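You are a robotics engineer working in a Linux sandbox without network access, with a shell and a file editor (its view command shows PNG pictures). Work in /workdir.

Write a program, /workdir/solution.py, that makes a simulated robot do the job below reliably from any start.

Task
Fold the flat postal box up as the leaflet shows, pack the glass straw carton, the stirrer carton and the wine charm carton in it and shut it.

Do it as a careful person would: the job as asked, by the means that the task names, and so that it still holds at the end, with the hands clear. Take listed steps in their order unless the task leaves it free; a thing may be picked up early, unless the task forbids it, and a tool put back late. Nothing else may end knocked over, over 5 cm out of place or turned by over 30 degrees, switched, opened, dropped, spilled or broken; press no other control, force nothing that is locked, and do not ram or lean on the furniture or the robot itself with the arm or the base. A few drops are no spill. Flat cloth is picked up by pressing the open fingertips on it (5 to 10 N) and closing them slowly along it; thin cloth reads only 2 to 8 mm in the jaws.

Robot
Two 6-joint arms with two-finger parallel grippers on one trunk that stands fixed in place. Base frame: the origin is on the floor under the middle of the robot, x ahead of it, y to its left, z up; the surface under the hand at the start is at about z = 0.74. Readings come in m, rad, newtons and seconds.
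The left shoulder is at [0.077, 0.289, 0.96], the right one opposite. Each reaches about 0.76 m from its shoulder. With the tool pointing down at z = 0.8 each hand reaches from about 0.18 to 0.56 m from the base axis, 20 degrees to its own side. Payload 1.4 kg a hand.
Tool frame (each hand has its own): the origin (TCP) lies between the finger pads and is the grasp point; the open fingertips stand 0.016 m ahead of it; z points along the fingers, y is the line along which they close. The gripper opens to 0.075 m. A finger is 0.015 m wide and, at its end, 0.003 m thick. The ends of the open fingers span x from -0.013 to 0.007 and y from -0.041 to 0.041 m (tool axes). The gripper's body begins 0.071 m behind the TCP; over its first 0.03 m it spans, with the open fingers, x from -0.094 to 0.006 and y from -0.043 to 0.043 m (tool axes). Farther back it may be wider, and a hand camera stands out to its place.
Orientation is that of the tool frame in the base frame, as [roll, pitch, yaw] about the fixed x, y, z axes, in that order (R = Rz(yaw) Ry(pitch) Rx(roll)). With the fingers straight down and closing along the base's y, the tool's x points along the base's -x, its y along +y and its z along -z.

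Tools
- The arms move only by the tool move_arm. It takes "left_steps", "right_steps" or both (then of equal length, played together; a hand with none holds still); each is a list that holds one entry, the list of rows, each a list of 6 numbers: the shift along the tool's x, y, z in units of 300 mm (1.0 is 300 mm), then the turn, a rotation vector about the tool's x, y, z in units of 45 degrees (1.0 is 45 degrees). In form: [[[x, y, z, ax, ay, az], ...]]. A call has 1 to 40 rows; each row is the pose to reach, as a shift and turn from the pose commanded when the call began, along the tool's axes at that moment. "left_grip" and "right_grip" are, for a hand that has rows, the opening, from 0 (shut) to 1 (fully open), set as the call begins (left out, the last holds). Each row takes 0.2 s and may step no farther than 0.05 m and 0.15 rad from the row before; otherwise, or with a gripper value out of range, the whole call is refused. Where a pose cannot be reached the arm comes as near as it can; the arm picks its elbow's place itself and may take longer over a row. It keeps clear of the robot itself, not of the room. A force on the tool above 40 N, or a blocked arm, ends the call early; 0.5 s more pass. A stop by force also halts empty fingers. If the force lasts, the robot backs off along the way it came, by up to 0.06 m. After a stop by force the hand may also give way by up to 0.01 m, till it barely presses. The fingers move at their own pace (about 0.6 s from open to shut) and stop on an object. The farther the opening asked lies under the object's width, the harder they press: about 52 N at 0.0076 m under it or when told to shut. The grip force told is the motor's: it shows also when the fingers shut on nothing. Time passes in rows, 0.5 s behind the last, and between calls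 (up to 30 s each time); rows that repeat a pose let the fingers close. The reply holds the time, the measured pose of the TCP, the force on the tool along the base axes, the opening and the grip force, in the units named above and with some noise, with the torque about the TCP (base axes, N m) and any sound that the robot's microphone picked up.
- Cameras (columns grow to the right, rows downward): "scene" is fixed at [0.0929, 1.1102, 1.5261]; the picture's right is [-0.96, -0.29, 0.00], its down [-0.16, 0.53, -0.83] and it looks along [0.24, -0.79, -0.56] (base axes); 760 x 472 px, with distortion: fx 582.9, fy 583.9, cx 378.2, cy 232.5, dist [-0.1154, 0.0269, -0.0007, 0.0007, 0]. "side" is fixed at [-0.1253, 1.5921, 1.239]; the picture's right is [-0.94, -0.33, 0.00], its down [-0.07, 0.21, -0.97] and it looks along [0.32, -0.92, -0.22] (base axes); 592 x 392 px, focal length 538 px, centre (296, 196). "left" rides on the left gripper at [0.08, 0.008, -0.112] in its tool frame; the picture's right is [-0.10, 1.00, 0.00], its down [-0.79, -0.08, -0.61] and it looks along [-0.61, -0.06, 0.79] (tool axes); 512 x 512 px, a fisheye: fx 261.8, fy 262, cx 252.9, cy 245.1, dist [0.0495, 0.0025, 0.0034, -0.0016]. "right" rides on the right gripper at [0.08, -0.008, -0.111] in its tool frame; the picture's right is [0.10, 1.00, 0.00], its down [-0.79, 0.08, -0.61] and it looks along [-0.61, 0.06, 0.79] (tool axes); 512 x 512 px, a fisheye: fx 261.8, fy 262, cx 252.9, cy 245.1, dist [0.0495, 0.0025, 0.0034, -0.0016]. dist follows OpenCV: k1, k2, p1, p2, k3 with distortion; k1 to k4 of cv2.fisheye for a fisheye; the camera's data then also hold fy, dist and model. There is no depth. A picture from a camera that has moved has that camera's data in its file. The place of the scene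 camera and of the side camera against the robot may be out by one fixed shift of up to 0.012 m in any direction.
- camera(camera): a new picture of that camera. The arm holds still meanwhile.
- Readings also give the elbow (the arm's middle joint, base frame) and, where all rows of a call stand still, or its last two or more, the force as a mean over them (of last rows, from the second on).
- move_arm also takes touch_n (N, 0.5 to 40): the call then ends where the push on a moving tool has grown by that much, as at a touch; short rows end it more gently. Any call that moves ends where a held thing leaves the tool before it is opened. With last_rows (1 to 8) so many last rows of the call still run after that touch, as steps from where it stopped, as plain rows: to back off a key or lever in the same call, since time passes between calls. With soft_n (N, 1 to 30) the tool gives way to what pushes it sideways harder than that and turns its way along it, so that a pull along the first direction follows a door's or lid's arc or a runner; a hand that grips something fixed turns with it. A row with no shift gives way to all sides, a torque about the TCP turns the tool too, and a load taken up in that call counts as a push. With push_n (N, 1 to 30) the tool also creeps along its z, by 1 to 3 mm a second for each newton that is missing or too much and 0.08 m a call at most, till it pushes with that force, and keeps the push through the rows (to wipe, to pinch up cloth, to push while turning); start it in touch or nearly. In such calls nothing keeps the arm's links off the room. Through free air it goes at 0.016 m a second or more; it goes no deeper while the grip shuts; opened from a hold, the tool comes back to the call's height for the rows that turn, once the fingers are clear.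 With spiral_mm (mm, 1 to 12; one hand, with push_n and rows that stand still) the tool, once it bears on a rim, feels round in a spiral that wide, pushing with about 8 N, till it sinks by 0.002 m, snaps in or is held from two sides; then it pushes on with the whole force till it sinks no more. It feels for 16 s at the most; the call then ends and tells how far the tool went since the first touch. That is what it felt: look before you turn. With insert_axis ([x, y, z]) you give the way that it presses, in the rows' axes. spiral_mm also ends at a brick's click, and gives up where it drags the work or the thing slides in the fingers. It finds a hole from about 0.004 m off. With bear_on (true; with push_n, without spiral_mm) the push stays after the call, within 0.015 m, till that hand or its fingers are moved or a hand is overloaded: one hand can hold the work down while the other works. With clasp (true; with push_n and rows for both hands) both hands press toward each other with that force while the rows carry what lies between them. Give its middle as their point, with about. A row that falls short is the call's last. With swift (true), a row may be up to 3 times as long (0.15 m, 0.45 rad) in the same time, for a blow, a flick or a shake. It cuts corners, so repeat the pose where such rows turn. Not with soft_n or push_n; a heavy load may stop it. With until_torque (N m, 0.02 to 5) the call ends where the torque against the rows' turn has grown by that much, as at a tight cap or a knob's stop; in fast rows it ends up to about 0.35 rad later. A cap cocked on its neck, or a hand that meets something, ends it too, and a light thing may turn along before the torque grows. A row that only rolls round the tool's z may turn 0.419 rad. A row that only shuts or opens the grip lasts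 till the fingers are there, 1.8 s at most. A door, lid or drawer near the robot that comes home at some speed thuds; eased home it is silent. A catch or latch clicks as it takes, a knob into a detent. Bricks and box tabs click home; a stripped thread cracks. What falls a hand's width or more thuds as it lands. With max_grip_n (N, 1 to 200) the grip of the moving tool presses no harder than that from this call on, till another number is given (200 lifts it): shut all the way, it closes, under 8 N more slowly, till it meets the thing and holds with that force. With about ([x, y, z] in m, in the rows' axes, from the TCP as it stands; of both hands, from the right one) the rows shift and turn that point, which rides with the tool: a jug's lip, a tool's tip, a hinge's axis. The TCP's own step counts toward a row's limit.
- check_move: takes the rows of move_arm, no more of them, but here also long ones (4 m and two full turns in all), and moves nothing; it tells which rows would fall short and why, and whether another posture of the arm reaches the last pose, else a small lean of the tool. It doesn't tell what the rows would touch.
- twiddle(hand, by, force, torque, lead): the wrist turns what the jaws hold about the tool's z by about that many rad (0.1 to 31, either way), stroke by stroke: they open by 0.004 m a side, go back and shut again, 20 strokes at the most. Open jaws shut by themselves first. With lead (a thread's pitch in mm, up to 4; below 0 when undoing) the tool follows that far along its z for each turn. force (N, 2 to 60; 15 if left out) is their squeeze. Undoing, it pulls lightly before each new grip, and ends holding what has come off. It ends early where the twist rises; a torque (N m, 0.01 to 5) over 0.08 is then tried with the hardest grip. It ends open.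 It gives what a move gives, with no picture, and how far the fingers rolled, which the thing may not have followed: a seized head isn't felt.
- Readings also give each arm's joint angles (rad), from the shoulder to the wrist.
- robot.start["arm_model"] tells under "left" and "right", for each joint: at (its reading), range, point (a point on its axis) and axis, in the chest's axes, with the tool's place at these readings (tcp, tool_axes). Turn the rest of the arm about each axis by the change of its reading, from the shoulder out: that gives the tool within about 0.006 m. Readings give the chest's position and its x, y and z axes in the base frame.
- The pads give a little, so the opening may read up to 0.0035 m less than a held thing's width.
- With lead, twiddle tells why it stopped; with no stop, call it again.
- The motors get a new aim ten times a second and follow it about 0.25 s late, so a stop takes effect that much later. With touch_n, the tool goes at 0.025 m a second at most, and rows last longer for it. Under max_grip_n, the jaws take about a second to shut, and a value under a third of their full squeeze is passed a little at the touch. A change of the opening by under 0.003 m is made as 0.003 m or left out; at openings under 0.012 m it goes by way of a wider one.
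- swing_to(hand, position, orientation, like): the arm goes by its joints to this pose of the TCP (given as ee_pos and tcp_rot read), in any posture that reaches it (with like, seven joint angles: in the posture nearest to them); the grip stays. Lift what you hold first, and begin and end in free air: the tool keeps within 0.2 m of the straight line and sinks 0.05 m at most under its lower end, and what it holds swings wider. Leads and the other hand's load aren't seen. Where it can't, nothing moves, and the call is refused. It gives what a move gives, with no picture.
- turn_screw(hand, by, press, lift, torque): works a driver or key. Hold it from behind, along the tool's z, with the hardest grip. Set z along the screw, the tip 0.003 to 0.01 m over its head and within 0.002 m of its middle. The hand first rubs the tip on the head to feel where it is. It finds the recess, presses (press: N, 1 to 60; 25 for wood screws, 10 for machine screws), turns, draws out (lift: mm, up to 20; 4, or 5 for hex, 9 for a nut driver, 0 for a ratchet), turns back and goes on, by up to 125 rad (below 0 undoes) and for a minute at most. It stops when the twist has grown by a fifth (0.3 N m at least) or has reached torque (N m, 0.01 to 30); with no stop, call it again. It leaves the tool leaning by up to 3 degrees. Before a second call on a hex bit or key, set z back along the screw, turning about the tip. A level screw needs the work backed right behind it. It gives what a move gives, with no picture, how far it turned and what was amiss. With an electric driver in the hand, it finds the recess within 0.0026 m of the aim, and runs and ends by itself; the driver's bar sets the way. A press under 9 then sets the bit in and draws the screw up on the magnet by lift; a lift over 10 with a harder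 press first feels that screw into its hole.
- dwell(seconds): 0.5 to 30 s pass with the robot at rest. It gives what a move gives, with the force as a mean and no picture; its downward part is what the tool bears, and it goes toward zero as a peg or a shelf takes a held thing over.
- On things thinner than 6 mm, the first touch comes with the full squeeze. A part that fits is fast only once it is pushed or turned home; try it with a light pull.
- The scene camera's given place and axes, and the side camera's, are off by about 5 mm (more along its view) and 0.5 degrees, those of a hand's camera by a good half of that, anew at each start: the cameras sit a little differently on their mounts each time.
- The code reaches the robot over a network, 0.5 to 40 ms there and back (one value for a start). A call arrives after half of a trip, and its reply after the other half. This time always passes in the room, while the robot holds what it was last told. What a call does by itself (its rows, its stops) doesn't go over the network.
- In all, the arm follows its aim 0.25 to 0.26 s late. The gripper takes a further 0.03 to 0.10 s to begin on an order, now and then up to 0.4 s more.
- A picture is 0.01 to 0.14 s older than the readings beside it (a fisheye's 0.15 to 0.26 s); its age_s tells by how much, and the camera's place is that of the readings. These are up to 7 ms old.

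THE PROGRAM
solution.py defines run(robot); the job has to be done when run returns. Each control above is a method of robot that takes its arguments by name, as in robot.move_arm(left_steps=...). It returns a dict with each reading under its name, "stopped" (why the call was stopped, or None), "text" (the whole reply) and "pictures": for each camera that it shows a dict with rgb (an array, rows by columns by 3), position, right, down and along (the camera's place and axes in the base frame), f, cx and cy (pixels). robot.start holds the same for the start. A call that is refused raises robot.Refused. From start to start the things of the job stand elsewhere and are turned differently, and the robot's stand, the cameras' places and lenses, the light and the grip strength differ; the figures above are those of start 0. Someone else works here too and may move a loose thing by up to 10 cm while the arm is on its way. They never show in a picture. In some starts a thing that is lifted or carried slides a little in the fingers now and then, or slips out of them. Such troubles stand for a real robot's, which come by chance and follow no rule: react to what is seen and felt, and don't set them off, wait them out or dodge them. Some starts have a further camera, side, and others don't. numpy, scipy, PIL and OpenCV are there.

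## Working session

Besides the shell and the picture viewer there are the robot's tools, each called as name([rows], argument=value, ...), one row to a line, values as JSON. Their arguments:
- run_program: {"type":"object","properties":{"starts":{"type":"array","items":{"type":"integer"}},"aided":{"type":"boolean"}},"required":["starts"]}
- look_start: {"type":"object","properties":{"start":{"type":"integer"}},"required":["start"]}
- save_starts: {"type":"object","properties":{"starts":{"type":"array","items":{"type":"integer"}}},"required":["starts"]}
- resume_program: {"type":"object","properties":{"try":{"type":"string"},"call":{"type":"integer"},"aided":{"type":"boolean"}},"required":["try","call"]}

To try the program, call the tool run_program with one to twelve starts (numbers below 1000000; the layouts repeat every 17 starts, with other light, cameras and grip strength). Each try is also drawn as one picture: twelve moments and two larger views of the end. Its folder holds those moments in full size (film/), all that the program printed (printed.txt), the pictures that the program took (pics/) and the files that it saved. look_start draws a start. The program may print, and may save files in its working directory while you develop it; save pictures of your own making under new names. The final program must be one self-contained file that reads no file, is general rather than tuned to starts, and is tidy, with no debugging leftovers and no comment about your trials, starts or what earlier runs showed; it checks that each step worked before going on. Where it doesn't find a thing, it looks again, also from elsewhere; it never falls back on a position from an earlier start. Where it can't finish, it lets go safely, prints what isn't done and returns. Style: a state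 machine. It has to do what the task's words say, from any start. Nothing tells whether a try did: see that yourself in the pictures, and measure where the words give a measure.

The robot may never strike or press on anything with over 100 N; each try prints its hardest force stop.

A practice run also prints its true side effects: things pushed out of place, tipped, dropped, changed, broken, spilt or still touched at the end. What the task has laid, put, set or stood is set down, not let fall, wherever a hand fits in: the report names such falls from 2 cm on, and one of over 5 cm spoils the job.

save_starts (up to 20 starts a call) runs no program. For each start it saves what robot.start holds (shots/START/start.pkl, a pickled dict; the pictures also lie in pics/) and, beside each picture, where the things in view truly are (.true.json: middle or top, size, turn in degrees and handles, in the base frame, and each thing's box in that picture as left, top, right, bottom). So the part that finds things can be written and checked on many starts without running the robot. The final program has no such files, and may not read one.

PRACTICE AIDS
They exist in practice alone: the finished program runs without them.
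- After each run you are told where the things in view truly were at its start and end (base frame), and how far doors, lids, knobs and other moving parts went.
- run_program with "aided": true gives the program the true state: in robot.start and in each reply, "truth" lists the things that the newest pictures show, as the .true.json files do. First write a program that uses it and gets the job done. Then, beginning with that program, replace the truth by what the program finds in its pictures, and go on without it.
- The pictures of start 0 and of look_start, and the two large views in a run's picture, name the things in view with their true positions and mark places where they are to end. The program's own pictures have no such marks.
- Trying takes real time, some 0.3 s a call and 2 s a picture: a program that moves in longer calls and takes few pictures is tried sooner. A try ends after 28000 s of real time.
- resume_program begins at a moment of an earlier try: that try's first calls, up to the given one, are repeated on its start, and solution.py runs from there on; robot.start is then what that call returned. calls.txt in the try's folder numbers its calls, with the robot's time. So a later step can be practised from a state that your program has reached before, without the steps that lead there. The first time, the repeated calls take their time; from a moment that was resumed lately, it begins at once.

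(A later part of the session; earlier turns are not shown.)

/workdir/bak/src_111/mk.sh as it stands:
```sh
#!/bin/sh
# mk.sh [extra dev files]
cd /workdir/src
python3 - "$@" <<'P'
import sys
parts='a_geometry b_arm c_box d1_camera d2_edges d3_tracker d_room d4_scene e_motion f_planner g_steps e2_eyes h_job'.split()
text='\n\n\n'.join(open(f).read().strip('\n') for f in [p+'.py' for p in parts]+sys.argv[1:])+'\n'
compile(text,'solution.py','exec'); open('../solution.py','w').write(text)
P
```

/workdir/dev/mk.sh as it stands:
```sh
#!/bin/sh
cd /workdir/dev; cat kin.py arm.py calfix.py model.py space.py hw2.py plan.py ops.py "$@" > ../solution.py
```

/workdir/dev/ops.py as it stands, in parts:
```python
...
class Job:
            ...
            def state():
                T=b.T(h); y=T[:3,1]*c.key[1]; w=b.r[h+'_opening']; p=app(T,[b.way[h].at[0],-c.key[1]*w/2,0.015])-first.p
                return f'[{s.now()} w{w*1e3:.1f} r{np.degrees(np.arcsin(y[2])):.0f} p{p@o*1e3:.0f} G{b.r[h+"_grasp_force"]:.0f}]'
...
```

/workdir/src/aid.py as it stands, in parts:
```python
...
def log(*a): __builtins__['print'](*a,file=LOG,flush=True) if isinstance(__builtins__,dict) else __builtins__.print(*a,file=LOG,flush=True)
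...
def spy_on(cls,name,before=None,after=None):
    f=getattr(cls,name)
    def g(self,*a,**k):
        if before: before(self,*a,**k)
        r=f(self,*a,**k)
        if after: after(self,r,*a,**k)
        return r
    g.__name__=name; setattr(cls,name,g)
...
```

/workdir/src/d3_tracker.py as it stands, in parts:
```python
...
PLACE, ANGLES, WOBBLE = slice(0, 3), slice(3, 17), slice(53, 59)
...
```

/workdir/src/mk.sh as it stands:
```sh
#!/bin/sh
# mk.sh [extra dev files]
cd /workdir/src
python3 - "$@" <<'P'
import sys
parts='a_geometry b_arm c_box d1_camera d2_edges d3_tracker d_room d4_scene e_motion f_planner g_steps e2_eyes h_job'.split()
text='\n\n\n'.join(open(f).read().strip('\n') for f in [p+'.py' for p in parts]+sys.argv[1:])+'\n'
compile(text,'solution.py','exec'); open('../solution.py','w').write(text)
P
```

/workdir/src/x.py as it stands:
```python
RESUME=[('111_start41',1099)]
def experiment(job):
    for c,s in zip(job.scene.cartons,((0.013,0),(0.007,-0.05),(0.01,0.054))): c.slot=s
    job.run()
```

```bash
cd /workdir/src; ./mk.sh truth.py aid.py x.py
```

```text
(no output)
```

resume_program(try="111_start41", call=1099, aided=true)

```text
start 41: the program ran to its end; ended at 2250 s after 188 calls; force stops 0; side effects: none; picture: runs/114_start41/film.png
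truly, at the start (base frame, m): flat postal box middle [0.462, 0.085, 0.741], turned -64.0 degrees; glass straw carton middle [0.49, -0.207, 0.753], turned 54.0 degrees; flat postal box inside top [0.463, 0.086, 0.743], turned -64.0 degrees; stirrer carton middle [0.548, -0.254, 0.753], turned 51.0 degrees; wine charm carton middle [0.605, -0.3, 0.754], turned 48.0 degrees; flat postal box inner wall middle [0.316, 0.014, 0.741], turned to -0.0 degrees (shut 90.0, open 0.0); flat postal box wall top middle [0.342, 0.027, 0.741], turned to -0.0 degrees (shut 90.0, open 0.0); flat postal box left front ear middle [0.314, 0.155, 0.741], turned to -0.0 degrees (shut 90.0, open 0.0); flat postal box front wall middle [0.369, 0.04, 0.741], turned to -0.0 degrees (shut 90.0, open 0.0); flat postal box left side middle [0.406, 0.2, 0.741], turned to 0.0 degrees (shut 90.0, open 0.0); flat postal box right front ear middle [0.425, -0.075, 0.741], turned to -0.0 degrees (shut 90.0, open 0.0); flat postal box right side middle [0.518, -0.03, 0.741], turned to 0.0 degrees (shut 90.0, open 0.0); flat postal box left back ear middle [0.498, 0.245, 0.741], turned to 0.0 degrees (shut 90.0, open 0.0); flat postal box back wall middle [0.555, 0.13, 0.741], turned to -0.0 degrees (shut 90.0, open 0.0); flat postal box right back ear middle [0.61, 0.014, 0.741], turned to 0.0 degrees (shut 90.0, open 0.0)
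truly, at the end (base frame, m): flat postal box middle [0.38, 0.141, 0.741], turned -7.0 degrees; glass straw carton middle [0.379, 0.153, 0.752], turned 81.0 degrees; flat postal box inside top [0.38, 0.143, 0.743], turned -7.0 degrees; stirrer carton middle [0.428, 0.142, 0.752], turned 84.0 degrees; wine charm carton middle [0.324, 0.145, 0.753], turned 82.0 degrees; flat postal box left back ear middle [0.317, 0.222, 0.768], turned to 90.8 degrees (shut 90.0, open 0.0); flat postal box back wall middle [0.39, 0.218, 0.768], turned to 87.8 degrees (shut 90.0, open 0.0); flat postal box right back ear middle [0.46, 0.204, 0.768], turned to 90.3 degrees (shut 90.0, open 0.0); flat postal box lid middle [0.381, 0.148, 0.793], turned to 93.1 degrees (shut 90.0, open 0.0); white order tray middle [0.55, -0.253, 0.746], turned 51.0 degrees; flat postal box left lid wing middle [0.287, 0.157, 0.773], turned to 99.1 degrees (shut 90.0, open 0.0); flat postal box left side middle [0.279, 0.154, 0.768], turned to 89.7 degrees (shut 90.0, open 0.0); flat postal box wall top middle [0.371, 0.068, 0.795], turned to 88.7 degrees (shut 90.0, open 0.0); flat postal box right lid wing middle [0.474, 0.133, 0.773], turned to 97.7 degrees (shut 90.0, open 0.0); flat postal box front wall middle [0.37, 0.065, 0.768], turned to 89.5 degrees (shut 90.0, open 0.0); flat postal box right side middle [0.48, 0.128, 0.768], turned to 90.6 degrees (shut 90.0, open 0.0)
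truly, parts that move: flat postal box inner wall turns from 90 (shut) to 0 (open) degrees: -0 at the start, -0 to 92.2 on the way, 90.5 at the end; flat postal box wall top turns from 90 (shut) to 0 (open) degrees: -0 at the start, -0 to 88.7 on the way, 88.7 at the end; flat postal box left front ear turns from 90 (shut) to 0 (open) degrees: -0 at the start, -0 to 90.1 on the way, 89.6 at the end; flat postal box front wall turns from 90 (shut) to 0 (open) degrees: -0 at the start, -0 to 90.5 on the way, 89.5 at the end; flat postal box left side turns from 90 (shut) to 0 (open) degrees: 0 at the start, 0 to 89.7 on the way, 89.7 at the end; flat postal box right front ear turns from 90 (shut) to 0 (open) degrees: -0 at the start, -0 to -0 on the way, -0 at the end; flat postal box right side turns from 90 (shut) to 0 (open) degrees: 0 at the start, 0 to 90.7 on the way, 90.6 at the end; flat postal box left back ear turns from 90 (shut) to 0 (open) degrees: 0 at the start, 0 to 95.2 on the way, 90.8 at the end
```

```bash
cd /workdir/src; cat ../runs/114_start41/log.txt | cut -c1-220
```

```text
resume ('111_start41', 1099)
[1101] t=1968 cpu=1 shutting the lid
   [1144] sees into box True open
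   plan 1.4 l z[-0.5 -0.3 -0.8] at [ 0.38  0.15 81.66] -> ^91 ^85 ^102 | back 52/90 lid 46/49 flap 77/80 | r1.2 l0.4 l0.7 r1.2 err 3 -3 -0.5
[1150] t=2041 cpu=3 raising the back wall
   plan 1.3 l z[ 0.7 -0.1 -0.7] at [ 0.38  0.14 82.84] -> ^84 ^49 | back 48/48 lid 29/28 | r0.8 l0.6 l0.5 l0.6 err 5 -2 -1.0
[1178] t=2104 cpu=4 packing the glass straw carton
   [1182] glass s True err [ 3. -6.  1.] 0 tilt 0
   grip slid [-5.8  0.   0. ] [0. 0. 0.]
   grip slid [0. 0. 0.] [0. 0. 0.]
[1207] t=2137 cpu=5 packing the stirrer carton
   [1212] stirrer True err [ 5. -5.  1.] -0 tilt 0
   grip slid [0. 0. 0.] [0. 0. 0.]
   grip slid [0. 0. 0.] [0. 0. 0.]
[1240] t=2177 cpu=7 shutting the lid
   [1279] sees into box False 
   plan 1.3 r z[ 0.6  0.  -0.8] at [ 0.39  0.14 82.84] plan 0.9 l z[ 0.2 -0.  -1. ] at [ 0.38  0.14 82.78] plan 1.4 l z[-0.5 -0.3 -0.8] at [ 0.38  0.14 82.49] -> ^89 ^93 ^104 | back 89/88 lid 90/93 flap 90/87 | r1.2 r1.2
end [1287] t=2250 cpu=8 inner=90 top=89 ear_lf=90 front=90 side_l=90 ear_rf=90 side_r=91 ear_lb=91 back=88 ear_rb=90 wing_l=99 lid=93 flap=87 wing_r=98
```

```bash
cd /workdir/src; cp -r ../src ../bak/src_114; cat > x.py <<'E'
FAKED=set()
def fake(job,make):
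    name=job.stage.__name__
    if name in('fold_sides','fold_ears','fold_wings','fold_flap','shut') and name not in FAKED:
        FAKED.add(name); r=np.random.default_rng(int(job.hands.time*1000)); a=r.uniform(0,6.28); d=r.uniform(0.04,0.09)
        off=np.array([d*np.cos(a),d*np.sin(a),r.uniform(-20,20)]); job.tracker.belief.state[PLACE]+=off; log(f'[{SPY.calls}] FAKE',off); PLAN[0]=1
PLAN=[0]
spy_on(Job,'prepare',before=fake)
E
./mk.sh truth.py aid.py
```

```text
(no output)
```

run_program(starts=[35,36,37,38,39,40,58,42], aided=true)

```text
start 35: the program ran to its end; ended at 2017 s after 1151 calls; force stops 4, the hardest at 40 N; side effects: none; picture: runs/115_start35/film.png
truly, at the start (base frame, m): flat postal box middle [0.352, 0.164, 0.741], turned -106.0 degrees; glass straw carton middle [0.329, -0.269, 0.753], turned 157.0 degrees; flat postal box inside top [0.354, 0.164, 0.743], turned -106.0 degrees; stirrer carton middle [0.362, -0.202, 0.753], turned 154.0 degrees; wine charm carton middle [0.395, -0.137, 0.754], turned 151.0 degrees; white order tray middle [0.362, -0.202, 0.746], turned 154.0 degrees; flat postal box right side middle [0.316, 0.042, 0.741], turned to 0.0 degrees (shut 90.0, open 0.0); flat postal box right back ear middle [0.414, 0.013, 0.741], turned to 0.0 degrees (shut 90.0, open 0.0); flat postal box right front ear middle [0.218, 0.071, 0.741], turned to -0.0 degrees (shut 90.0, open 0.0); flat postal box front wall middle [0.253, 0.194, 0.741], turned to -0.0 degrees (shut 90.0, open 0.0); flat postal box wall top middle [0.225, 0.202, 0.741], turned to -0.0 degrees (shut 90.0, open 0.0); flat postal box inner wall middle [0.196, 0.21, 0.741], turned to -0.0 degrees (shut 90.0, open 0.0);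 flat postal box right lid wing middle [0.515, -0.006, 0.741], turned to 0.0 degrees (shut 90.0, open 0.0); flat postal box back wall middle [0.451, 0.135, 0.741], turned to -0.0 degrees (shut 90.0, open 0.0); flat postal box left front ear middle [0.29, 0.316, 0.741], turned to -0.0 degrees (shut 90.0, open 0.0); flat postal box left side middle [0.389, 0.287, 0.741], turned to 0.0 degrees (shut 90.0, open 0.0)
truly, at the end (base frame, m): flat postal box middle [0.359, 0.12, 0.741], turned -8.0 degrees; glass straw carton middle [0.357, 0.13, 0.752], turned -100.0 degrees; flat postal box inside top [0.359, 0.121, 0.743], turned -8.0 degrees; stirrer carton middle [0.404, 0.115, 0.752], turned -100.0 degrees; wine charm carton middle [0.304, 0.134, 0.753], turned -98.0 degrees; white order tray middle [0.364, -0.2, 0.746], turned 154.0 degrees; flat postal box back wall middle [0.37, 0.196, 0.768], turned to 87.9 degrees (shut 90.0, open 0.0); flat postal box left back ear middle [0.298, 0.202, 0.768], turned to 91.2 degrees (shut 90.0, open 0.0); flat postal box right back ear middle [0.44, 0.181, 0.768], turned to 91.9 degrees (shut 90.0, open 0.0); flat postal box lid middle [0.36, 0.127, 0.791], turned to 94.7 degrees (shut 90.0, open 0.0); flat postal box wall top middle [0.348, 0.047, 0.795], turned to 87.3 degrees (shut 90.0, open 0.0); flat postal box left lid wing middle [0.267, 0.138, 0.771], turned to 99.6 degrees (shut 90.0, open 0.0); flat postal box right front ear middle [0.419, 0.037, 0.768], turned to 89.6 degrees (shut 90.0, open 0.0); flat postal box front wall middle [0.348, 0.044, 0.768], turned to 89.5 degrees (shut 90.0, open 0.0); flat postal box left side middle [0.258, 0.134, 0.768], turned to 89.8 degrees (shut 90.0, open 0.0); flat postal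 box inner wall middle [0.349, 0.051, 0.769], turned to 91.9 degrees (shut 90.0, open 0.0)
truly, parts that move: flat postal box right side turns from 90 (shut) to 0 (open) degrees: 0 at the start, 0 to 156.2 on the way, 90.9 at the end; flat postal box right back ear turns from 90 (shut) to 0 (open) degrees: 0 at the start, -57.5 to 161.9 on the way, 91.9 at the end; flat postal box right front ear turns from 90 (shut) to 0 (open) degrees: -0 at the start, -62.8 to 160.7 on the way, 89.6 at the end; flat postal box front wall turns from 90 (shut) to 0 (open) degrees: -0 at the start, -3 to 90.6 on the way, 89.5 at the end; flat postal box wall top turns from 90 (shut) to 0 (open) degrees: -0 at the start, -0.2 to 99 on the way, 87.3 at the end; flat postal box inner wall turns from 90 (shut) to 0 (open) degrees: -0 at the start, -0.1 to 109.1 on the way, 91.9 at the end; flat postal box right lid wing turns from 90 (shut) to 0 (open) degrees: 0 at the start, 0 to 168.6 on the way, 98.9 at the end; flat postal box back wall turns from 90 (shut) to 0 (open) degrees: -0 at the start, -1.6 to 88.7 on the way, 87.9 at the end

start 36: the program ran to its end; ended at 1780 s after 998 calls; force stops 0; side effects: none; picture: runs/115_start36/film.png
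truly, at the start (base frame, m): flat postal box middle [0.449, 0.145, 0.741], turned -89.0 degrees; glass straw carton middle [0.455, -0.109, 0.753], turned 21.0 degrees; flat postal box inside top [0.45, 0.145, 0.743], turned -89.0 degrees; stirrer carton middle [0.478, -0.18, 0.753], turned 18.0 degrees; wine charm carton middle [0.501, -0.249, 0.754], turned 15.0 degrees; flat postal box wall top middle [0.315, 0.144, 0.741], turned to -0.0 degrees (shut 90.0, open 0.0); flat postal box front wall middle [0.345, 0.144, 0.741], turned to -0.0 degrees (shut 90.0, open 0.0); flat postal box inner wall middle [0.286, 0.143, 0.741], turned to -0.0 degrees (shut 90.0, open 0.0); flat postal box right front ear middle [0.347, 0.016, 0.741], turned to -0.0 degrees (shut 90.0, open 0.0); flat postal box left front ear middle [0.345, 0.272, 0.741], turned to -0.0 degrees (shut 90.0, open 0.0); flat postal box right side middle [0.45, 0.017, 0.741], turned to 0.0 degrees (shut 90.0, open 0.0); flat postal box left side middle [0.447, 0.273, 0.741], turned to 0.0 degrees (shut 90.0, open 0.0); flat postal box back wall middle [0.552, 0.146, 0.741], turned to -0.0 degrees (shut 90.0, open 0.0); flat postal box right back ear middle [0.552, 0.018, 0.741], turned to 0.0 degrees (shut 90.0, open 0.0); flat postal box left back ear middle [0.55, 0.274, 0.741], turned to 0.0 degrees (shut 90.0, open 0.0); flat postal box lid middle [0.65, 0.147, 0.741], turned to 0.0 degrees (shut 90.0, open 0.0)
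truly, at the end (base frame, m): flat postal box middle [0.41, 0.15, 0.741], turned -20.0 degrees; glass straw carton middle [0.413, 0.159, 0.752], turned 69.0 degrees; flat postal box inside top [0.41, 0.151, 0.743], turned -20.0 degrees; stirrer carton middle [0.457, 0.137, 0.752], turned 70.0 degrees; wine charm carton middle [0.363, 0.179, 0.753], turned 69.0 degrees; flat postal box left back ear middle [0.367, 0.242, 0.768], turned to 92.3 degrees (shut 90.0, open 0.0); white order tray middle [0.478, -0.18, 0.746], turned 18.0 degrees; flat postal box back wall middle [0.437, 0.223, 0.768], turned to 87.9 degrees (shut 90.0, open 0.0); flat postal box left lid wing middle [0.324, 0.185, 0.774], turned to 101.4 degrees (shut 90.0, open 0.0); flat postal box lid middle [0.412, 0.156, 0.794], turned to 92.3 degrees (shut 90.0, open 0.0); flat postal box left side middle [0.314, 0.185, 0.768], turned to 89.8 degrees (shut 90.0, open 0.0); flat postal box right back ear middle [0.502, 0.192, 0.767], turned to 92.9 degrees (shut 90.0, open 0.0); flat postal box wall top middle [0.385, 0.081, 0.795], turned to 86.9 degrees (shut 90.0, open 0.0); flat postal box left front ear middle [0.317, 0.106, 0.768], turned to 89.6 degrees (shut 90.0, open 0.0); flat postal box right front ear middle [0.452, 0.056, 0.767], turned to 89.6 degrees (shut 90.0, open 0.0); flat postal box right lid wing middle [0.5, 0.121, 0.774], turned to 96.4 degrees (shut 90.0, open 0.0)
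truly, parts that move: flat postal box wall top turns from 90 (shut) to 0 (open) degrees: -0 at the start, -0.2 to 98.8 on the way, 86.9 at the end; flat postal box front wall turns from 90 (shut) to 0 (open) degrees: -0 at the start, -4 to 90.6 on the way, 89.5 at the end; flat postal box inner wall turns from 90 (shut) to 0 (open) degrees: -0 at the start, -0 to 109.4 on the way, 92.3 at the end; flat postal box right front ear turns from 90 (shut) to 0 (open) degrees: -0 at the start, -76.3 to 158.3 on the way, 89.6 at the end; flat postal box left front ear turns from 90 (shut) to 0 (open) degrees: -0 at the start, -42.2 to 161.1 on the way, 89.6 at the end; flat postal box right side turns from 90 (shut) to 0 (open) degrees: 0 at the start, 0 to 160.4 on the way, 91.1 at the end; flat postal box left side turns from 90 (shut) to 0 (open) degrees: 0 at the start, 0 to 151.8 on the way, 89.8 at the end; flat postal box back wall turns from 90 (shut) to 0 (open) degrees: -0 at the start, -1.6 to 90.6 on the way, 87.9 at the end

start 37: the program ran to its end; ended at 1685 s after 976 calls; force stops 0; side effects: none; picture: runs/115_start37/film.png
truly, at the start (base frame, m): flat postal box middle [0.467, 0.347, 0.741], turned -101.0 degrees; glass straw carton middle [0.428, 0.005, 0.753], turned 50.0 degrees; flat postal box inside top [0.468, 0.347, 0.743], turned -101.0 degrees; stirrer carton middle [0.483, -0.046, 0.753], turned 47.0 degrees; wine charm carton middle [0.536, -0.096, 0.754], turned 44.0 degrees; flat postal box right front ear middle [0.342, 0.241, 0.741], turned to -0.0 degrees (shut 90.0, open 0.0); flat postal box wall top middle [0.336, 0.372, 0.741], turned to -0.0 degrees (shut 90.0, open 0.0); flat postal box inner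 wall middle [0.307, 0.378, 0.741], turned to 0.0 degrees (shut 90.0, open 0.0); flat postal box front wall middle [0.365, 0.367, 0.741], turned to -0.0 degrees (shut 90.0, open 0.0); flat postal box right side middle [0.443, 0.221, 0.741], turned to 0.0 degrees (shut 90.0, open 0.0); flat postal box right back ear middle [0.544, 0.203, 0.741], turned to 0.0 degrees (shut 90.0, open 0.0); flat postal box left front ear middle [0.39, 0.492, 0.741], turned to -0.0 degrees (shut 90.0, open 0.0); flat postal box back wall middle [0.568, 0.328, 0.741], turned to -0.0 degrees (shut 90.0, open 0.0); flat postal box left side middle [0.49, 0.473, 0.741], turned to 0.0 degrees (shut 90.0, open 0.0); yellow t-shirt middle [0.629, -0.328, 0.772], its own corners (two of the hem, then the upper outer ends) [[0.625, -0.249, 0.741], [0.633, -0.321, 0.741], [0.531, -0.377, 0.741], [0.706, -0.273, 0.741]], the middle of its top edge [0.607, -0.412, 0.745], 20% lying open; flat postal box right lid wing middle [0.646, 0.194, 0.741], turned to 0.0 degrees (shut 90.0, open 0.0)
truly, at the end (base frame, m): flat postal box middle [0.356, 0.201, 0.741], turned -7.0 degrees; glass straw carton middle [0.357, 0.213, 0.752], turned -97.0 degrees; flat postal box inside top [0.356, 0.203, 0.743], turned -7.0 degrees; stirrer carton middle [0.406, 0.202, 0.752], turned 82.0 degrees; wine charm carton middle [0.303, 0.216, 0.753], turned 82.0 degrees; flat postal box back wall middle [0.366, 0.278, 0.768], turned to 87.9 degrees (shut 90.0, open 0.0); flat postal box left back ear middle [0.293, 0.282, 0.768], turned to 91.5 degrees (shut 90.0, open 0.0); flat postal box lid middle [0.357, 0.208, 0.791], turned to 94.5 degrees (shut 90.0, open 0.0); flat postal box right back ear middle [0.437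, 0.264, 0.768], turned to 91.6 degrees (shut 90.0, open 0.0); flat postal box left lid wing middle [0.264, 0.218, 0.771], turned to 100.4 degrees (shut 90.0, open 0.0); flat postal box left side middle [0.255, 0.214, 0.768], turned to 89.8 degrees (shut 90.0, open 0.0); flat postal box right lid wing middle [0.451, 0.194, 0.771], turned to 95.4 degrees (shut 90.0, open 0.0); flat postal box right side middle [0.456, 0.188, 0.768], turned to 90.2 degrees (shut 90.0, open 0.0); flat postal box wall top middle [0.346, 0.128, 0.795], turned to 86.4 degrees (shut 90.0, open 0.0); white order tray middle [0.488, -0.052, 0.746], turned 45.0 degrees; flat postal box lid flap middle [0.347, 0.137, 0.766], turned to 85.3 degrees (shut 90.0, open 0.0)
truly, parts that move: flat postal box right front ear turns from 90 (shut) to 0 (open) degrees: -0 at the start, -67.8 to 160.5 on the way, 89.6 at the end; flat postal box wall top turns from 90 (shut) to 0 (open) degrees: -0 at the start, -0.3 to 98.9 on the way, 86.4 at the end; flat postal box inner wall turns from 90 (shut) to 0 (open) degrees: 0 at the start, -0.1 to 109.2 on the way, 92.8 at the end; flat postal box front wall turns from 90 (shut) to 0 (open) degrees: -0 at the start, -1 to 90.6 on the way, 89.5 at the end; flat postal box right side turns from 90 (shut) to 0 (open) degrees: 0 at the start, 0 to 157.9 on the way, 90.2 at the end; flat postal box right back ear turns from 90 (shut) to 0 (open) degrees: 0 at the start, -67.7 to 162.4 on the way, 91.6 at the end; flat postal box left front ear turns from 90 (shut) to 0 (open) degrees: -0 at the start, -48.9 to 161.2 on the way, 89.6 at the end; flat postal box back wall turns from 90 (shut) to 0 (open) degrees: -0 at the start, -2 to 90.6 on the way, 87.9 at the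 end

start 38: the program ran to its end; ended at 1722 s after 1005 calls; force stops 0; side effects: none; picture: runs/115_start38/film.png
truly, at the start (base frame, m): flat postal box middle [0.425, 0.234, 0.741], turned -64.0 degrees; glass straw carton middle [0.635, -0.188, 0.753], turned -124.0 degrees; flat postal box inside top [0.427, 0.234, 0.743], turned -64.0 degrees; stirrer carton middle [0.575, -0.142, 0.753], turned -127.0 degrees; wine charm carton middle [0.517, -0.098, 0.754], turned -130.0 degrees; flat postal box inner wall middle [0.279, 0.162, 0.741], turned to -0.0 degrees (shut 90.0, open 0.0); flat postal box wall top middle [0.306, 0.175, 0.741], turned to -0.0 degrees (shut 90.0, open 0.0); flat postal box front wall middle [0.332, 0.188, 0.741], turned to -0.0 degrees (shut 90.0, open 0.0); flat postal box right front ear middle [0.389, 0.074, 0.741], turned to -0.0 degrees (shut 90.0, open 0.0); flat postal box left front ear middle [0.277, 0.304, 0.741], turned to -0.0 degrees (shut 90.0, open 0.0); flat postal box right side middle [0.481, 0.118, 0.741], turned to 0.0 degrees (shut 90.0, open 0.0); flat postal box left side middle [0.369, 0.349, 0.741], turned to 0.0 degrees (shut 90.0, open 0.0); flat postal box back wall middle [0.518, 0.279, 0.741], turned to -0.0 degrees (shut 90.0, open 0.0); flat postal box right back ear middle [0.574, 0.163, 0.741], turned to 0.0 degrees (shut 90.0, open 0.0); flat postal box left back ear middle [0.461, 0.394, 0.741], turned to 0.0 degrees (shut 90.0, open 0.0); yellow t-shirt middle [0.68, -0.428, 0.772], its own corners (two of the hem, then the upper outer ends) [[0.675, -0.349, 0.741], [0.683, -0.421, 0.741], [0.581, -0.477, 0.741], [0.756, -0.373, 0.741]], the middle of its top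 edge [0.657, -0.512, 0.745], 20% lying open
truly, at the end (base frame, m): flat postal box middle [0.406, 0.149, 0.741], turned -19.0 degrees; glass straw carton middle [0.41, 0.159, 0.752], turned -110.0 degrees; flat postal box inside top [0.407, 0.151, 0.743], turned -19.0 degrees; stirrer carton middle [0.456, 0.141, 0.752], turned -110.0 degrees; wine charm carton middle [0.358, 0.174, 0.753], turned -109.0 degrees; flat postal box left back ear middle [0.361, 0.241, 0.768], turned to 91.7 degrees (shut 90.0, open 0.0); flat postal box back wall middle [0.431, 0.223, 0.768], turned to 87.8 degrees (shut 90.0, open 0.0); flat postal box left lid wing middle [0.319, 0.183, 0.775], turned to 99.8 degrees (shut 90.0, open 0.0); flat postal box lid middle [0.408, 0.156, 0.794], turned to 92.2 degrees (shut 90.0, open 0.0); flat postal box left side middle [0.31, 0.182, 0.768], turned to 89.8 degrees (shut 90.0, open 0.0); flat postal box right back ear middle [0.497, 0.194, 0.767], turned to 92.6 degrees (shut 90.0, open 0.0); white order tray middle [0.575, -0.142, 0.746], turned -127.0 degrees; flat postal box wall top middle [0.382, 0.08, 0.795], turned to 87.4 degrees (shut 90.0, open 0.0); flat postal box left front ear middle [0.314, 0.103, 0.768], turned to 89.6 degrees (shut 90.0, open 0.0); flat postal box right front ear middle [0.45, 0.057, 0.767], turned to 89.6 degrees (shut 90.0, open 0.0); flat postal box right lid wing middle [0.495, 0.122, 0.775], turned to 100.8 degrees (shut 90.0, open 0.0)
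truly, parts that move: flat postal box inner wall turns from 90 (shut) to 0 (open) degrees: -0 at the start, -0.1 to 108.2 on the way, 91.8 at the end; flat postal box wall top turns from 90 (shut) to 0 (open) degrees: -0 at the start, -0.2 to 98.6 on the way, 87.4 at the end; flat postal box front wall turns from 90 (shut) to 0 (open) degrees: -0 at the start, -2.1 to 90.6 on the way, 89.5 at the end; flat postal box right front ear turns from 90 (shut) to 0 (open) degrees: -0 at the start, -76.8 to 160.1 on the way, 89.6 at the end; flat postal box left front ear turns from 90 (shut) to 0 (open) degrees: -0 at the start, -58.7 to 159 on the way, 89.6 at the end; flat postal box right side turns from 90 (shut) to 0 (open) degrees: 0 at the start, 0 to 160.8 on the way, 91.1 at the end; flat postal box left side turns from 90 (shut) to 0 (open) degrees: 0 at the start, 0 to 156.4 on the way, 89.8 at the end; flat postal box back wall turns from 90 (shut) to 0 (open) degrees: -0 at the start, -1.5 to 90.6 on the way, 87.8 at the end

start 39: the program ran to its end; ended at 1654 s after 946 calls; force stops 0; side effects: none; picture: runs/115_start39/film.png
truly, at the start (base frame, m): flat postal box middle [0.387, 0.286, 0.741], turned 26.0 degrees; glass straw carton middle [0.244, -0.133, 0.753], turned 90.0 degrees; flat postal box inside top [0.387, 0.287, 0.743], turned 26.0 degrees; stirrer carton middle [0.319, -0.137, 0.753], turned 87.0 degrees; wine charm carton middle [0.392, -0.142, 0.754], turned 84.0 degrees; flat postal box left side middle [0.272, 0.229, 0.741], turned to 0.0 degrees (shut 90.0, open 0.0); flat postal box front wall middle [0.433, 0.193, 0.741], turned to -0.0 degrees (shut 90.0, open 0.0); flat postal box left front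 ear middle [0.317, 0.137, 0.741], turned to -0.0 degrees (shut 90.0, open 0.0); flat postal box wall top middle [0.446, 0.166, 0.741], turned to -0.0 degrees (shut 90.0, open 0.0); flat postal box back wall middle [0.342, 0.378, 0.741], turned to -0.0 degrees (shut 90.0, open 0.0); flat postal box left back ear middle [0.227, 0.322, 0.741], turned to 0.0 degrees (shut 90.0, open 0.0); flat postal box inner wall middle [0.459, 0.14, 0.741], turned to 0.0 degrees (shut 90.0, open 0.0); white order tray middle [0.319, -0.137, 0.746], turned 87.0 degrees; flat postal box right side middle [0.502, 0.342, 0.741], turned to 0.0 degrees (shut 90.0, open 0.0); flat postal box right front ear middle [0.547, 0.25, 0.741], turned to -0.0 degrees (shut 90.0, open 0.0); flat postal box right back ear middle [0.457, 0.434, 0.741], turned to 0.0 degrees (shut 90.0, open 0.0)
truly, at the end (base frame, m): flat postal box middle [0.346, 0.145, 0.741], turned -9.0 degrees; glass straw carton middle [0.348, 0.157, 0.752], turned 81.0 degrees; flat postal box inside top [0.346, 0.147, 0.743], turned -9.0 degrees; stirrer carton middle [0.394, 0.142, 0.752], turned 81.0 degrees; wine charm carton middle [0.294, 0.16, 0.753], turned 81.0 degrees; white order tray middle [0.318, -0.137, 0.746], turned 87.0 degrees; flat postal box back wall middle [0.358, 0.222, 0.768], turned to 87.9 degrees (shut 90.0, open 0.0); flat postal box left back ear middle [0.286, 0.228, 0.768], turned to 91.6 degrees (shut 90.0, open 0.0); flat postal box right back ear middle [0.428, 0.206, 0.768], turned to 91.5 degrees (shut 90.0, open 0.0); flat postal box lid middle [0.347, 0.152, 0.792], turned to 94.1 degrees (shut 90.0, open 0.0); flat postal box left lid wing middle [0.254, 0.164, 0.772], turned to 99.5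 degrees (shut 90.0, open 0.0); flat postal box left side middle [0.246, 0.161, 0.768], turned to 90.3 degrees (shut 90.0, open 0.0); yellow t-shirt middle [0.579, -0.378, 0.772], its own corners (two of the hem, then the upper outer ends) [[0.575, -0.299, 0.741], [0.583, -0.371, 0.741], [0.481, -0.427, 0.741], [0.656, -0.323, 0.741]], the middle of its top edge [0.557, -0.462, 0.745], 20% lying open; flat postal box right lid wing middle [0.441, 0.135, 0.772], turned to 93.7 degrees (shut 90.0, open 0.0); flat postal box wall top middle [0.335, 0.073, 0.795], turned to 87.4 degrees (shut 90.0, open 0.0); flat postal box right side middle [0.446, 0.13, 0.768], turned to 90.3 degrees (shut 90.0, open 0.0)
truly, parts that move: flat postal box left side turns from 90 (shut) to 0 (open) degrees: 0 at the start, 0 to 155.7 on the way, 90.3 at the end; flat postal box front wall turns from 90 (shut) to 0 (open) degrees: -0 at the start, -2.3 to 90.6 on the way, 89.5 at the end; flat postal box left front ear turns from 90 (shut) to 0 (open) degrees: -0 at the start, -61.1 to 160.6 on the way, 89.6 at the end; flat postal box wall top turns from 90 (shut) to 0 (open) degrees: -0 at the start, -0.3 to 98.3 on the way, 87.4 at the end; flat postal box back wall turns from 90 (shut) to 0 (open) degrees: -0 at the start, -1.6 to 90.6 on the way, 87.9 at the end; flat postal box left back ear turns from 90 (shut) to 0 (open) degrees: 0 at the start, -58.5 to 161.1 on the way, 91.6 at the end; flat postal box inner wall turns from 90 (shut) to 0 (open) degrees: 0 at the start, 0 to 109.5 on the way, 91.8 at the end; flat postal box right side turns from 90 (shut) to 0 (open) degrees: 0 at the start, 0 to 148.3 on the way, 90.3 at the end

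start 40: the program ran to its end; ended at 1995 s after 1147 calls; force stops 2, the hardest at 40 N; side effects: none; picture: runs/115_start40/film.png
truly, at the start (base frame, m): flat postal box middle [0.415, 0.251, 0.741], turned -43.0 degrees; glass straw carton middle [0.411, -0.178, 0.753], turned -123.0 degrees; flat postal box inside top [0.416, 0.252, 0.743], turned -43.0 degrees; stirrer carton middle [0.35, -0.134, 0.753], turned -126.0 degrees; wine charm carton middle [0.291, -0.09, 0.754], turned -129.0 degrees; flat postal box left front ear middle [0.252, 0.264, 0.741], turned to -0.0 degrees (shut 90.0, open 0.0); flat postal box front wall middle [0.344, 0.175, 0.741], turned to -0.0 degrees (shut 90.0, open 0.0); flat postal box wall top middle [0.324, 0.154, 0.741], turned to -0.0 degrees (shut 90.0, open 0.0); flat postal box left side middle [0.322, 0.338, 0.741], turned to 0.0 degrees (shut 90.0, open 0.0); flat postal box inner wall middle [0.304, 0.132, 0.741], turned to 0.0 degrees (shut 90.0, open 0.0); white order tray middle [0.35, -0.134, 0.746], turned -126.0 degrees; flat postal box left back ear middle [0.392, 0.413, 0.741], turned to 0.0 degrees (shut 90.0, open 0.0); flat postal box back wall middle [0.486, 0.326, 0.741], turned to -0.0 degrees (shut 90.0, open 0.0); flat postal box right front ear middle [0.438, 0.088, 0.741], turned to -0.0 degrees (shut 90.0, open 0.0); flat postal box right side middle [0.508, 0.163, 0.741], turned to 0.0 degrees (shut 90.0, open 0.0); flat postal box right back ear middle [0.579, 0.238, 0.741], turned to 0.0 degrees (shut 90.0, open 0.0)
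truly, at the end (base frame, m): flat postal box middle [0.359, 0.146, 0.741], turned 2.0 degrees; glass straw carton middle [0.356, 0.155, 0.752], turned -89.0 degrees; flat postal box inside top [0.359, 0.148, 0.743], turned 2.0 degrees; stirrer carton middle [0.408, 0.155, 0.752], turned -90.0 degrees; wine charm carton middle [0.304, 0.154, 0.753], turned 92.0 degrees; white order tray middle [0.35, -0.134, 0.746], turned -126.0 degrees; flat postal box back wall middle [0.356, 0.224, 0.768], turned to 88.0 degrees (shut 90.0, open 0.0); flat postal box right back ear middle [0.428, 0.221, 0.767], turned to 92.2 degrees (shut 90.0, open 0.0); flat postal box left back ear middle [0.284, 0.215, 0.768], turned to 92.0 degrees (shut 90.0, open 0.0); flat postal box lid middle [0.359, 0.153, 0.791], turned to 94.5 degrees (shut 90.0, open 0.0); flat postal box right lid wing middle [0.454, 0.155, 0.771], turned to 94.9 degrees (shut 90.0, open 0.0); flat postal box left lid wing middle [0.266, 0.147, 0.771], turned to 101.3 degrees (shut 90.0, open 0.0); flat postal box right side middle [0.46, 0.151, 0.768], turned to 91.0 degrees (shut 90.0, open 0.0); flat postal box left side middle [0.258, 0.142, 0.768], turned to 90.3 degrees (shut 90.0, open 0.0); flat postal box wall top middle [0.363, 0.073, 0.795], turned to 86.9 degrees (shut 90.0, open 0.0); yellow t-shirt middle [0.58, -0.428, 0.772], its own corners (two of the hem, then the upper outer ends) [[0.575, -0.349, 0.741], [0.583, -0.421, 0.741], [0.481, -0.477, 0.741], [0.656, -0.373, 0.741]], the middle of its top edge [0.557, -0.512, 0.745], 20% lying open
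truly, parts that move: flat postal box left front ear turns from 90 (shut) to 0 (open) degrees: -0 at the start, -65.7 to 160.9 on the way, 89.6 at the end; flat postal box front wall turns from 90 (shut) to 0 (open) degrees: -0 at the start, -1.5 to 90.6 on the way, 89.5 at the end; flat postal box wall top turns from 90 (shut) to 0 (open) degrees: -0 at the start, -0.3 to 98.6 on the way, 86.9 at the end; flat postal box left side turns from 90 (shut) to 0 (open) degrees: 0 at the start, 0 to 157.1 on the way, 90.3 at the end; flat postal box inner wall turns from 90 (shut) to 0 (open) degrees: 0 at the start, -0.1 to 109.4 on the way, 92.4 at the end; flat postal box left back ear turns from 90 (shut) to 0 (open) degrees: 0 at the start, -65.6 to 160.8 on the way, 92 at the end; flat postal box back wall turns from 90 (shut) to 0 (open) degrees: -0 at the start, -2.3 to 90.6 on the way, 88 at the end; flat postal box right front ear turns from 90 (shut) to 0 (open) degrees: -0 at the start, -74.9 to 160.4 on the way, 89.6 at the end

start 58: the program ran to its end; ended at 1848 s after 1069 calls; force stops 2, the hardest at 40 N; side effects: none; picture: runs/115_start58/film.png
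truly, at the start (base frame, m): flat postal box middle [0.462, 0.085, 0.741], turned -64.0 degrees; glass straw carton middle [0.49, -0.207, 0.753], turned 54.0 degrees; flat postal box inside top [0.463, 0.086, 0.743], turned -64.0 degrees; stirrer carton middle [0.548, -0.254, 0.753], turned 51.0 degrees; wine charm carton middle [0.605, -0.3, 0.754], turned 48.0 degrees; flat postal box inner wall middle [0.316, 0.014, 0.741], turned to -0.0 degrees (shut 90.0, open 0.0); flat postal box wall top middle [0.342, 0.027, 0.741], turned to -0.0 degrees (shut 90.0, open 0.0); flat postal box front wall middle [0.369, 0.04, 0.741], turned to -0.0 degrees (shut 90.0, open 0.0); flat postal box left front ear middle [0.314, 0.155, 0.741], turned to -0.0 degrees (shut 90.0, open 0.0); flat postal box right front ear middle [0.425, -0.075, 0.741], turned to -0.0 degrees (shut 90.0, open 0.0); flat postal box left side middle [0.406, 0.2, 0.741], turned to 0.0 degrees (shut 90.0, open 0.0); white order tray middle [0.548, -0.254, 0.746], turned 51.0 degrees; flat postal box right side middle [0.518, -0.03, 0.741], turned to 0.0 degrees (shut 90.0, open 0.0); flat postal box back wall middle [0.555, 0.13, 0.741], turned to -0.0 degrees (shut 90.0, open 0.0); flat postal box left back ear middle [0.498, 0.245, 0.741], turned to 0.0 degrees (shut 90.0, open 0.0); flat postal box right back ear middle [0.61, 0.014, 0.741], turned to 0.0 degrees (shut 90.0, open 0.0)
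truly, at the end (base frame, m): flat postal box middle [0.353, 0.152, 0.741], turned 3.0 degrees; glass straw carton middle [0.352, 0.162, 0.752], turned 92.0 degrees; flat postal box inside top [0.353, 0.153, 0.743], turned 3.0 degrees; stirrer carton middle [0.4, 0.157, 0.752], turned 92.0 degrees; wine charm carton middle [0.298, 0.154, 0.753], turned 93.0 degrees; flat postal box back wall middle [0.349, 0.229, 0.768], turned to 88.0 degrees (shut 90.0, open 0.0); flat postal box right back ear middle [0.421, 0.227, 0.767], turned to 92.5 degrees (shut 90.0, open 0.0); flat postal box left back ear middle [0.278, 0.22, 0.768], turned to 92.0 degrees (shut 90.0, open 0.0); flat postal box lid middle [0.353, 0.158, 0.791], turned to 94.6 degrees (shut 90.0, open 0.0); white order tray middle [0.548, -0.254, 0.746], turned 51.0 degrees; flat postal box right lid wing middle [0.448, 0.161, 0.771], turned to 96.7 degrees (shut 90.0, open 0.0); flat postal box right side middle [0.454, 0.157, 0.768], turned to 91.0 degrees (shut 90.0, open 0.0); flat postal box left lid wing middle [0.26, 0.151, 0.771], turned to 99.7 degrees (shut 90.0, open 0.0); flat postal box left side middle [0.252, 0.147, 0.768], turned to 89.8 degrees (shut 90.0, open 0.0); flat postal box wall top middle [0.357, 0.078, 0.795], turned to 88.0 degrees (shut 90.0, open 0.0); flat postal box front wall middle [0.357, 0.075, 0.768], turned to 89.5 degrees (shut 90.0, open 0.0)
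truly, parts that move: flat postal box inner wall turns from 90 (shut) to 0 (open) degrees: -0 at the start, -0.1 to 99.3 on the way, 91.2 at the end; flat postal box wall top turns from 90 (shut) to 0 (open) degrees: -0 at the start, -0.4 to 98.6 on the way, 88 at the end; flat postal box front wall turns from 90 (shut) to 0 (open) degrees: -0 at the start, -2.2 to 90.6 on the way, 89.5 at the end; flat postal box left front ear turns from 90 (shut) to 0 (open) degrees: -0 at the start, -73.8 to 160.5 on the way, 89.6 at the end; flat postal box right front ear turns from 90 (shut) to 0 (open) degrees: -0 at the start, -75.3 to 160.8 on the way, 89.6 at the end; flat postal box left side turns from 90 (shut) to 0 (open) degrees: 0 at the start, 0 to 159.7 on the way, 89.8 at the end; flat postal box right side turns from 90 (shut) to 0 (open) degrees: 0 at the start, 0 to 160.1 on the way, 91 at the end; flat postal box back wall turns from 90 (shut) to 0 (open) degrees: -0 at the start, -1.5 to 88.9 on the way, 88 at the end

start 42: the program ran to its end; ended at 1752 s after 986 calls; force stops 1, the hardest at 40 N; side effects: none; picture: runs/115_start42/film.png
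truly, at the start (base frame, m): flat postal box middle [0.482, 0.202, 0.741], turned -23.0 degrees; glass straw carton middle [0.349, -0.181, 0.753], turned 88.0 degrees; flat postal box inside top [0.483, 0.204, 0.743], turned -23.0 degrees; stirrer carton middle [0.424, -0.187, 0.753], turned 85.0 degrees; wine charm carton middle [0.497, -0.194, 0.754], turned 82.0 degrees; white order tray middle [0.424, -0.187, 0.746], turned 85.0 degrees; flat postal box left front ear middle [0.324, 0.158, 0.741], turned to -0.0 degrees (shut 90.0, open 0.0); flat postal box inner wall middle [0.418, 0.053, 0.741], turned to 0.0 degrees (shut 90.0, open 0.0); flat postal box wall top middle [0.43, 0.08, 0.741], turned to -0.0 degrees (shut 90.0, open 0.0); flat postal box front wall middle [0.442, 0.107, 0.741], turned to -0.0 degrees (shut 90.0, open 0.0); flat postal box left side middle [0.364, 0.253, 0.741], turned to 0.0 degrees (shut 90.0, open 0.0); flat postal box left back ear middle [0.405, 0.347, 0.741], turned to 0.0 degrees (shut 90.0, open 0.0); flat postal box right front ear middle [0.56, 0.058, 0.741], turned to -0.0 degrees (shut 90.0, open 0.0); flat postal box back wall middle [0.523, 0.297, 0.741], turned to -0.0 degrees (shut 90.0, open 0.0); flat postal box right side middle [0.6, 0.152, 0.741], turned to 0.0 degrees (shut 90.0, open 0.0)
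truly, at the end (base frame, m): flat postal box middle [0.361, 0.124, 0.741], turned -8.0 degrees; glass straw carton middle [0.362, 0.134, 0.752], turned 81.0 degrees; flat postal box inside top [0.361, 0.125, 0.743], turned -8.0 degrees; stirrer carton middle [0.41, 0.123, 0.752], turned 81.0 degrees; wine charm carton middle [0.308, 0.139, 0.753], turned 82.0 degrees; white order tray middle [0.424, -0.187, 0.746], turned 85.0 degrees; flat postal box back wall middle [0.372, 0.2, 0.768], turned to 88.0 degrees (shut 90.0, open 0.0); flat postal box left back ear middle [0.3, 0.205, 0.768], turned to 92.2 degrees (shut 90.0, open 0.0); flat postal box right back ear middle [0.443, 0.185, 0.768], turned to 91.8 degrees (shut 90.0, open 0.0); flat postal box lid middle [0.362, 0.13, 0.791], turned to 94.6 degrees (shut 90.0, open 0.0); flat postal box wall top middle [0.35, 0.051, 0.794], turned to 93.8 degrees (shut 90.0, open 0.0); flat postal box left lid wing middle [0.269, 0.142, 0.771], turned to 101.6 degrees (shut 90.0, open 0.0); flat postal box right front ear middle [0.421, 0.04, 0.768], turned to 89.6 degrees (shut 90.0, open 0.0); flat postal box left side middle [0.261, 0.138, 0.768], turned to 90.6 degrees (shut 90.0, open 0.0); flat postal box front wall middle [0.349, 0.048, 0.768], turned to 89.5 degrees (shut 90.0, open 0.0); flat postal box inner wall middle [0.351, 0.055, 0.768], turned to 85.5 degrees (shut 90.0, open 0.0)
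truly, parts that move: flat postal box left front ear turns from 90 (shut) to 0 (open) degrees: -0 at the start, -41.5 to 160.3 on the way, 89.6 at the end; flat postal box inner wall turns from 90 (shut) to 0 (open) degrees: 0 at the start, -0.1 to 109 on the way, 85.5 at the end; flat postal box wall top turns from 90 (shut) to 0 (open) degrees: -0 at the start, -0.2 to 98.7 on the way, 93.8 at the end; flat postal box front wall turns from 90 (shut) to 0 (open) degrees: -0 at the start, -2.9 to 90.6 on the way, 89.5 at the end; flat postal box left side turns from 90 (shut) to 0 (open) degrees: 0 at the start, 0 to 151.5 on the way, 90.6 at the end; flat postal box left back ear turns from 90 (shut) to 0 (open) degrees: 0 at the start, -41.9 to 161.7 on the way, 92.2 at the end; flat postal box right front ear turns from 90 (shut) to 0 (open) degrees: -0 at the start, -70.3 to 160.8 on the way, 89.6 at the end; flat postal box back wall turns from 90 (shut) to 0 (open) degrees: -0 at the start, -1.6 to 89.3 on the way, 88 at the end
```

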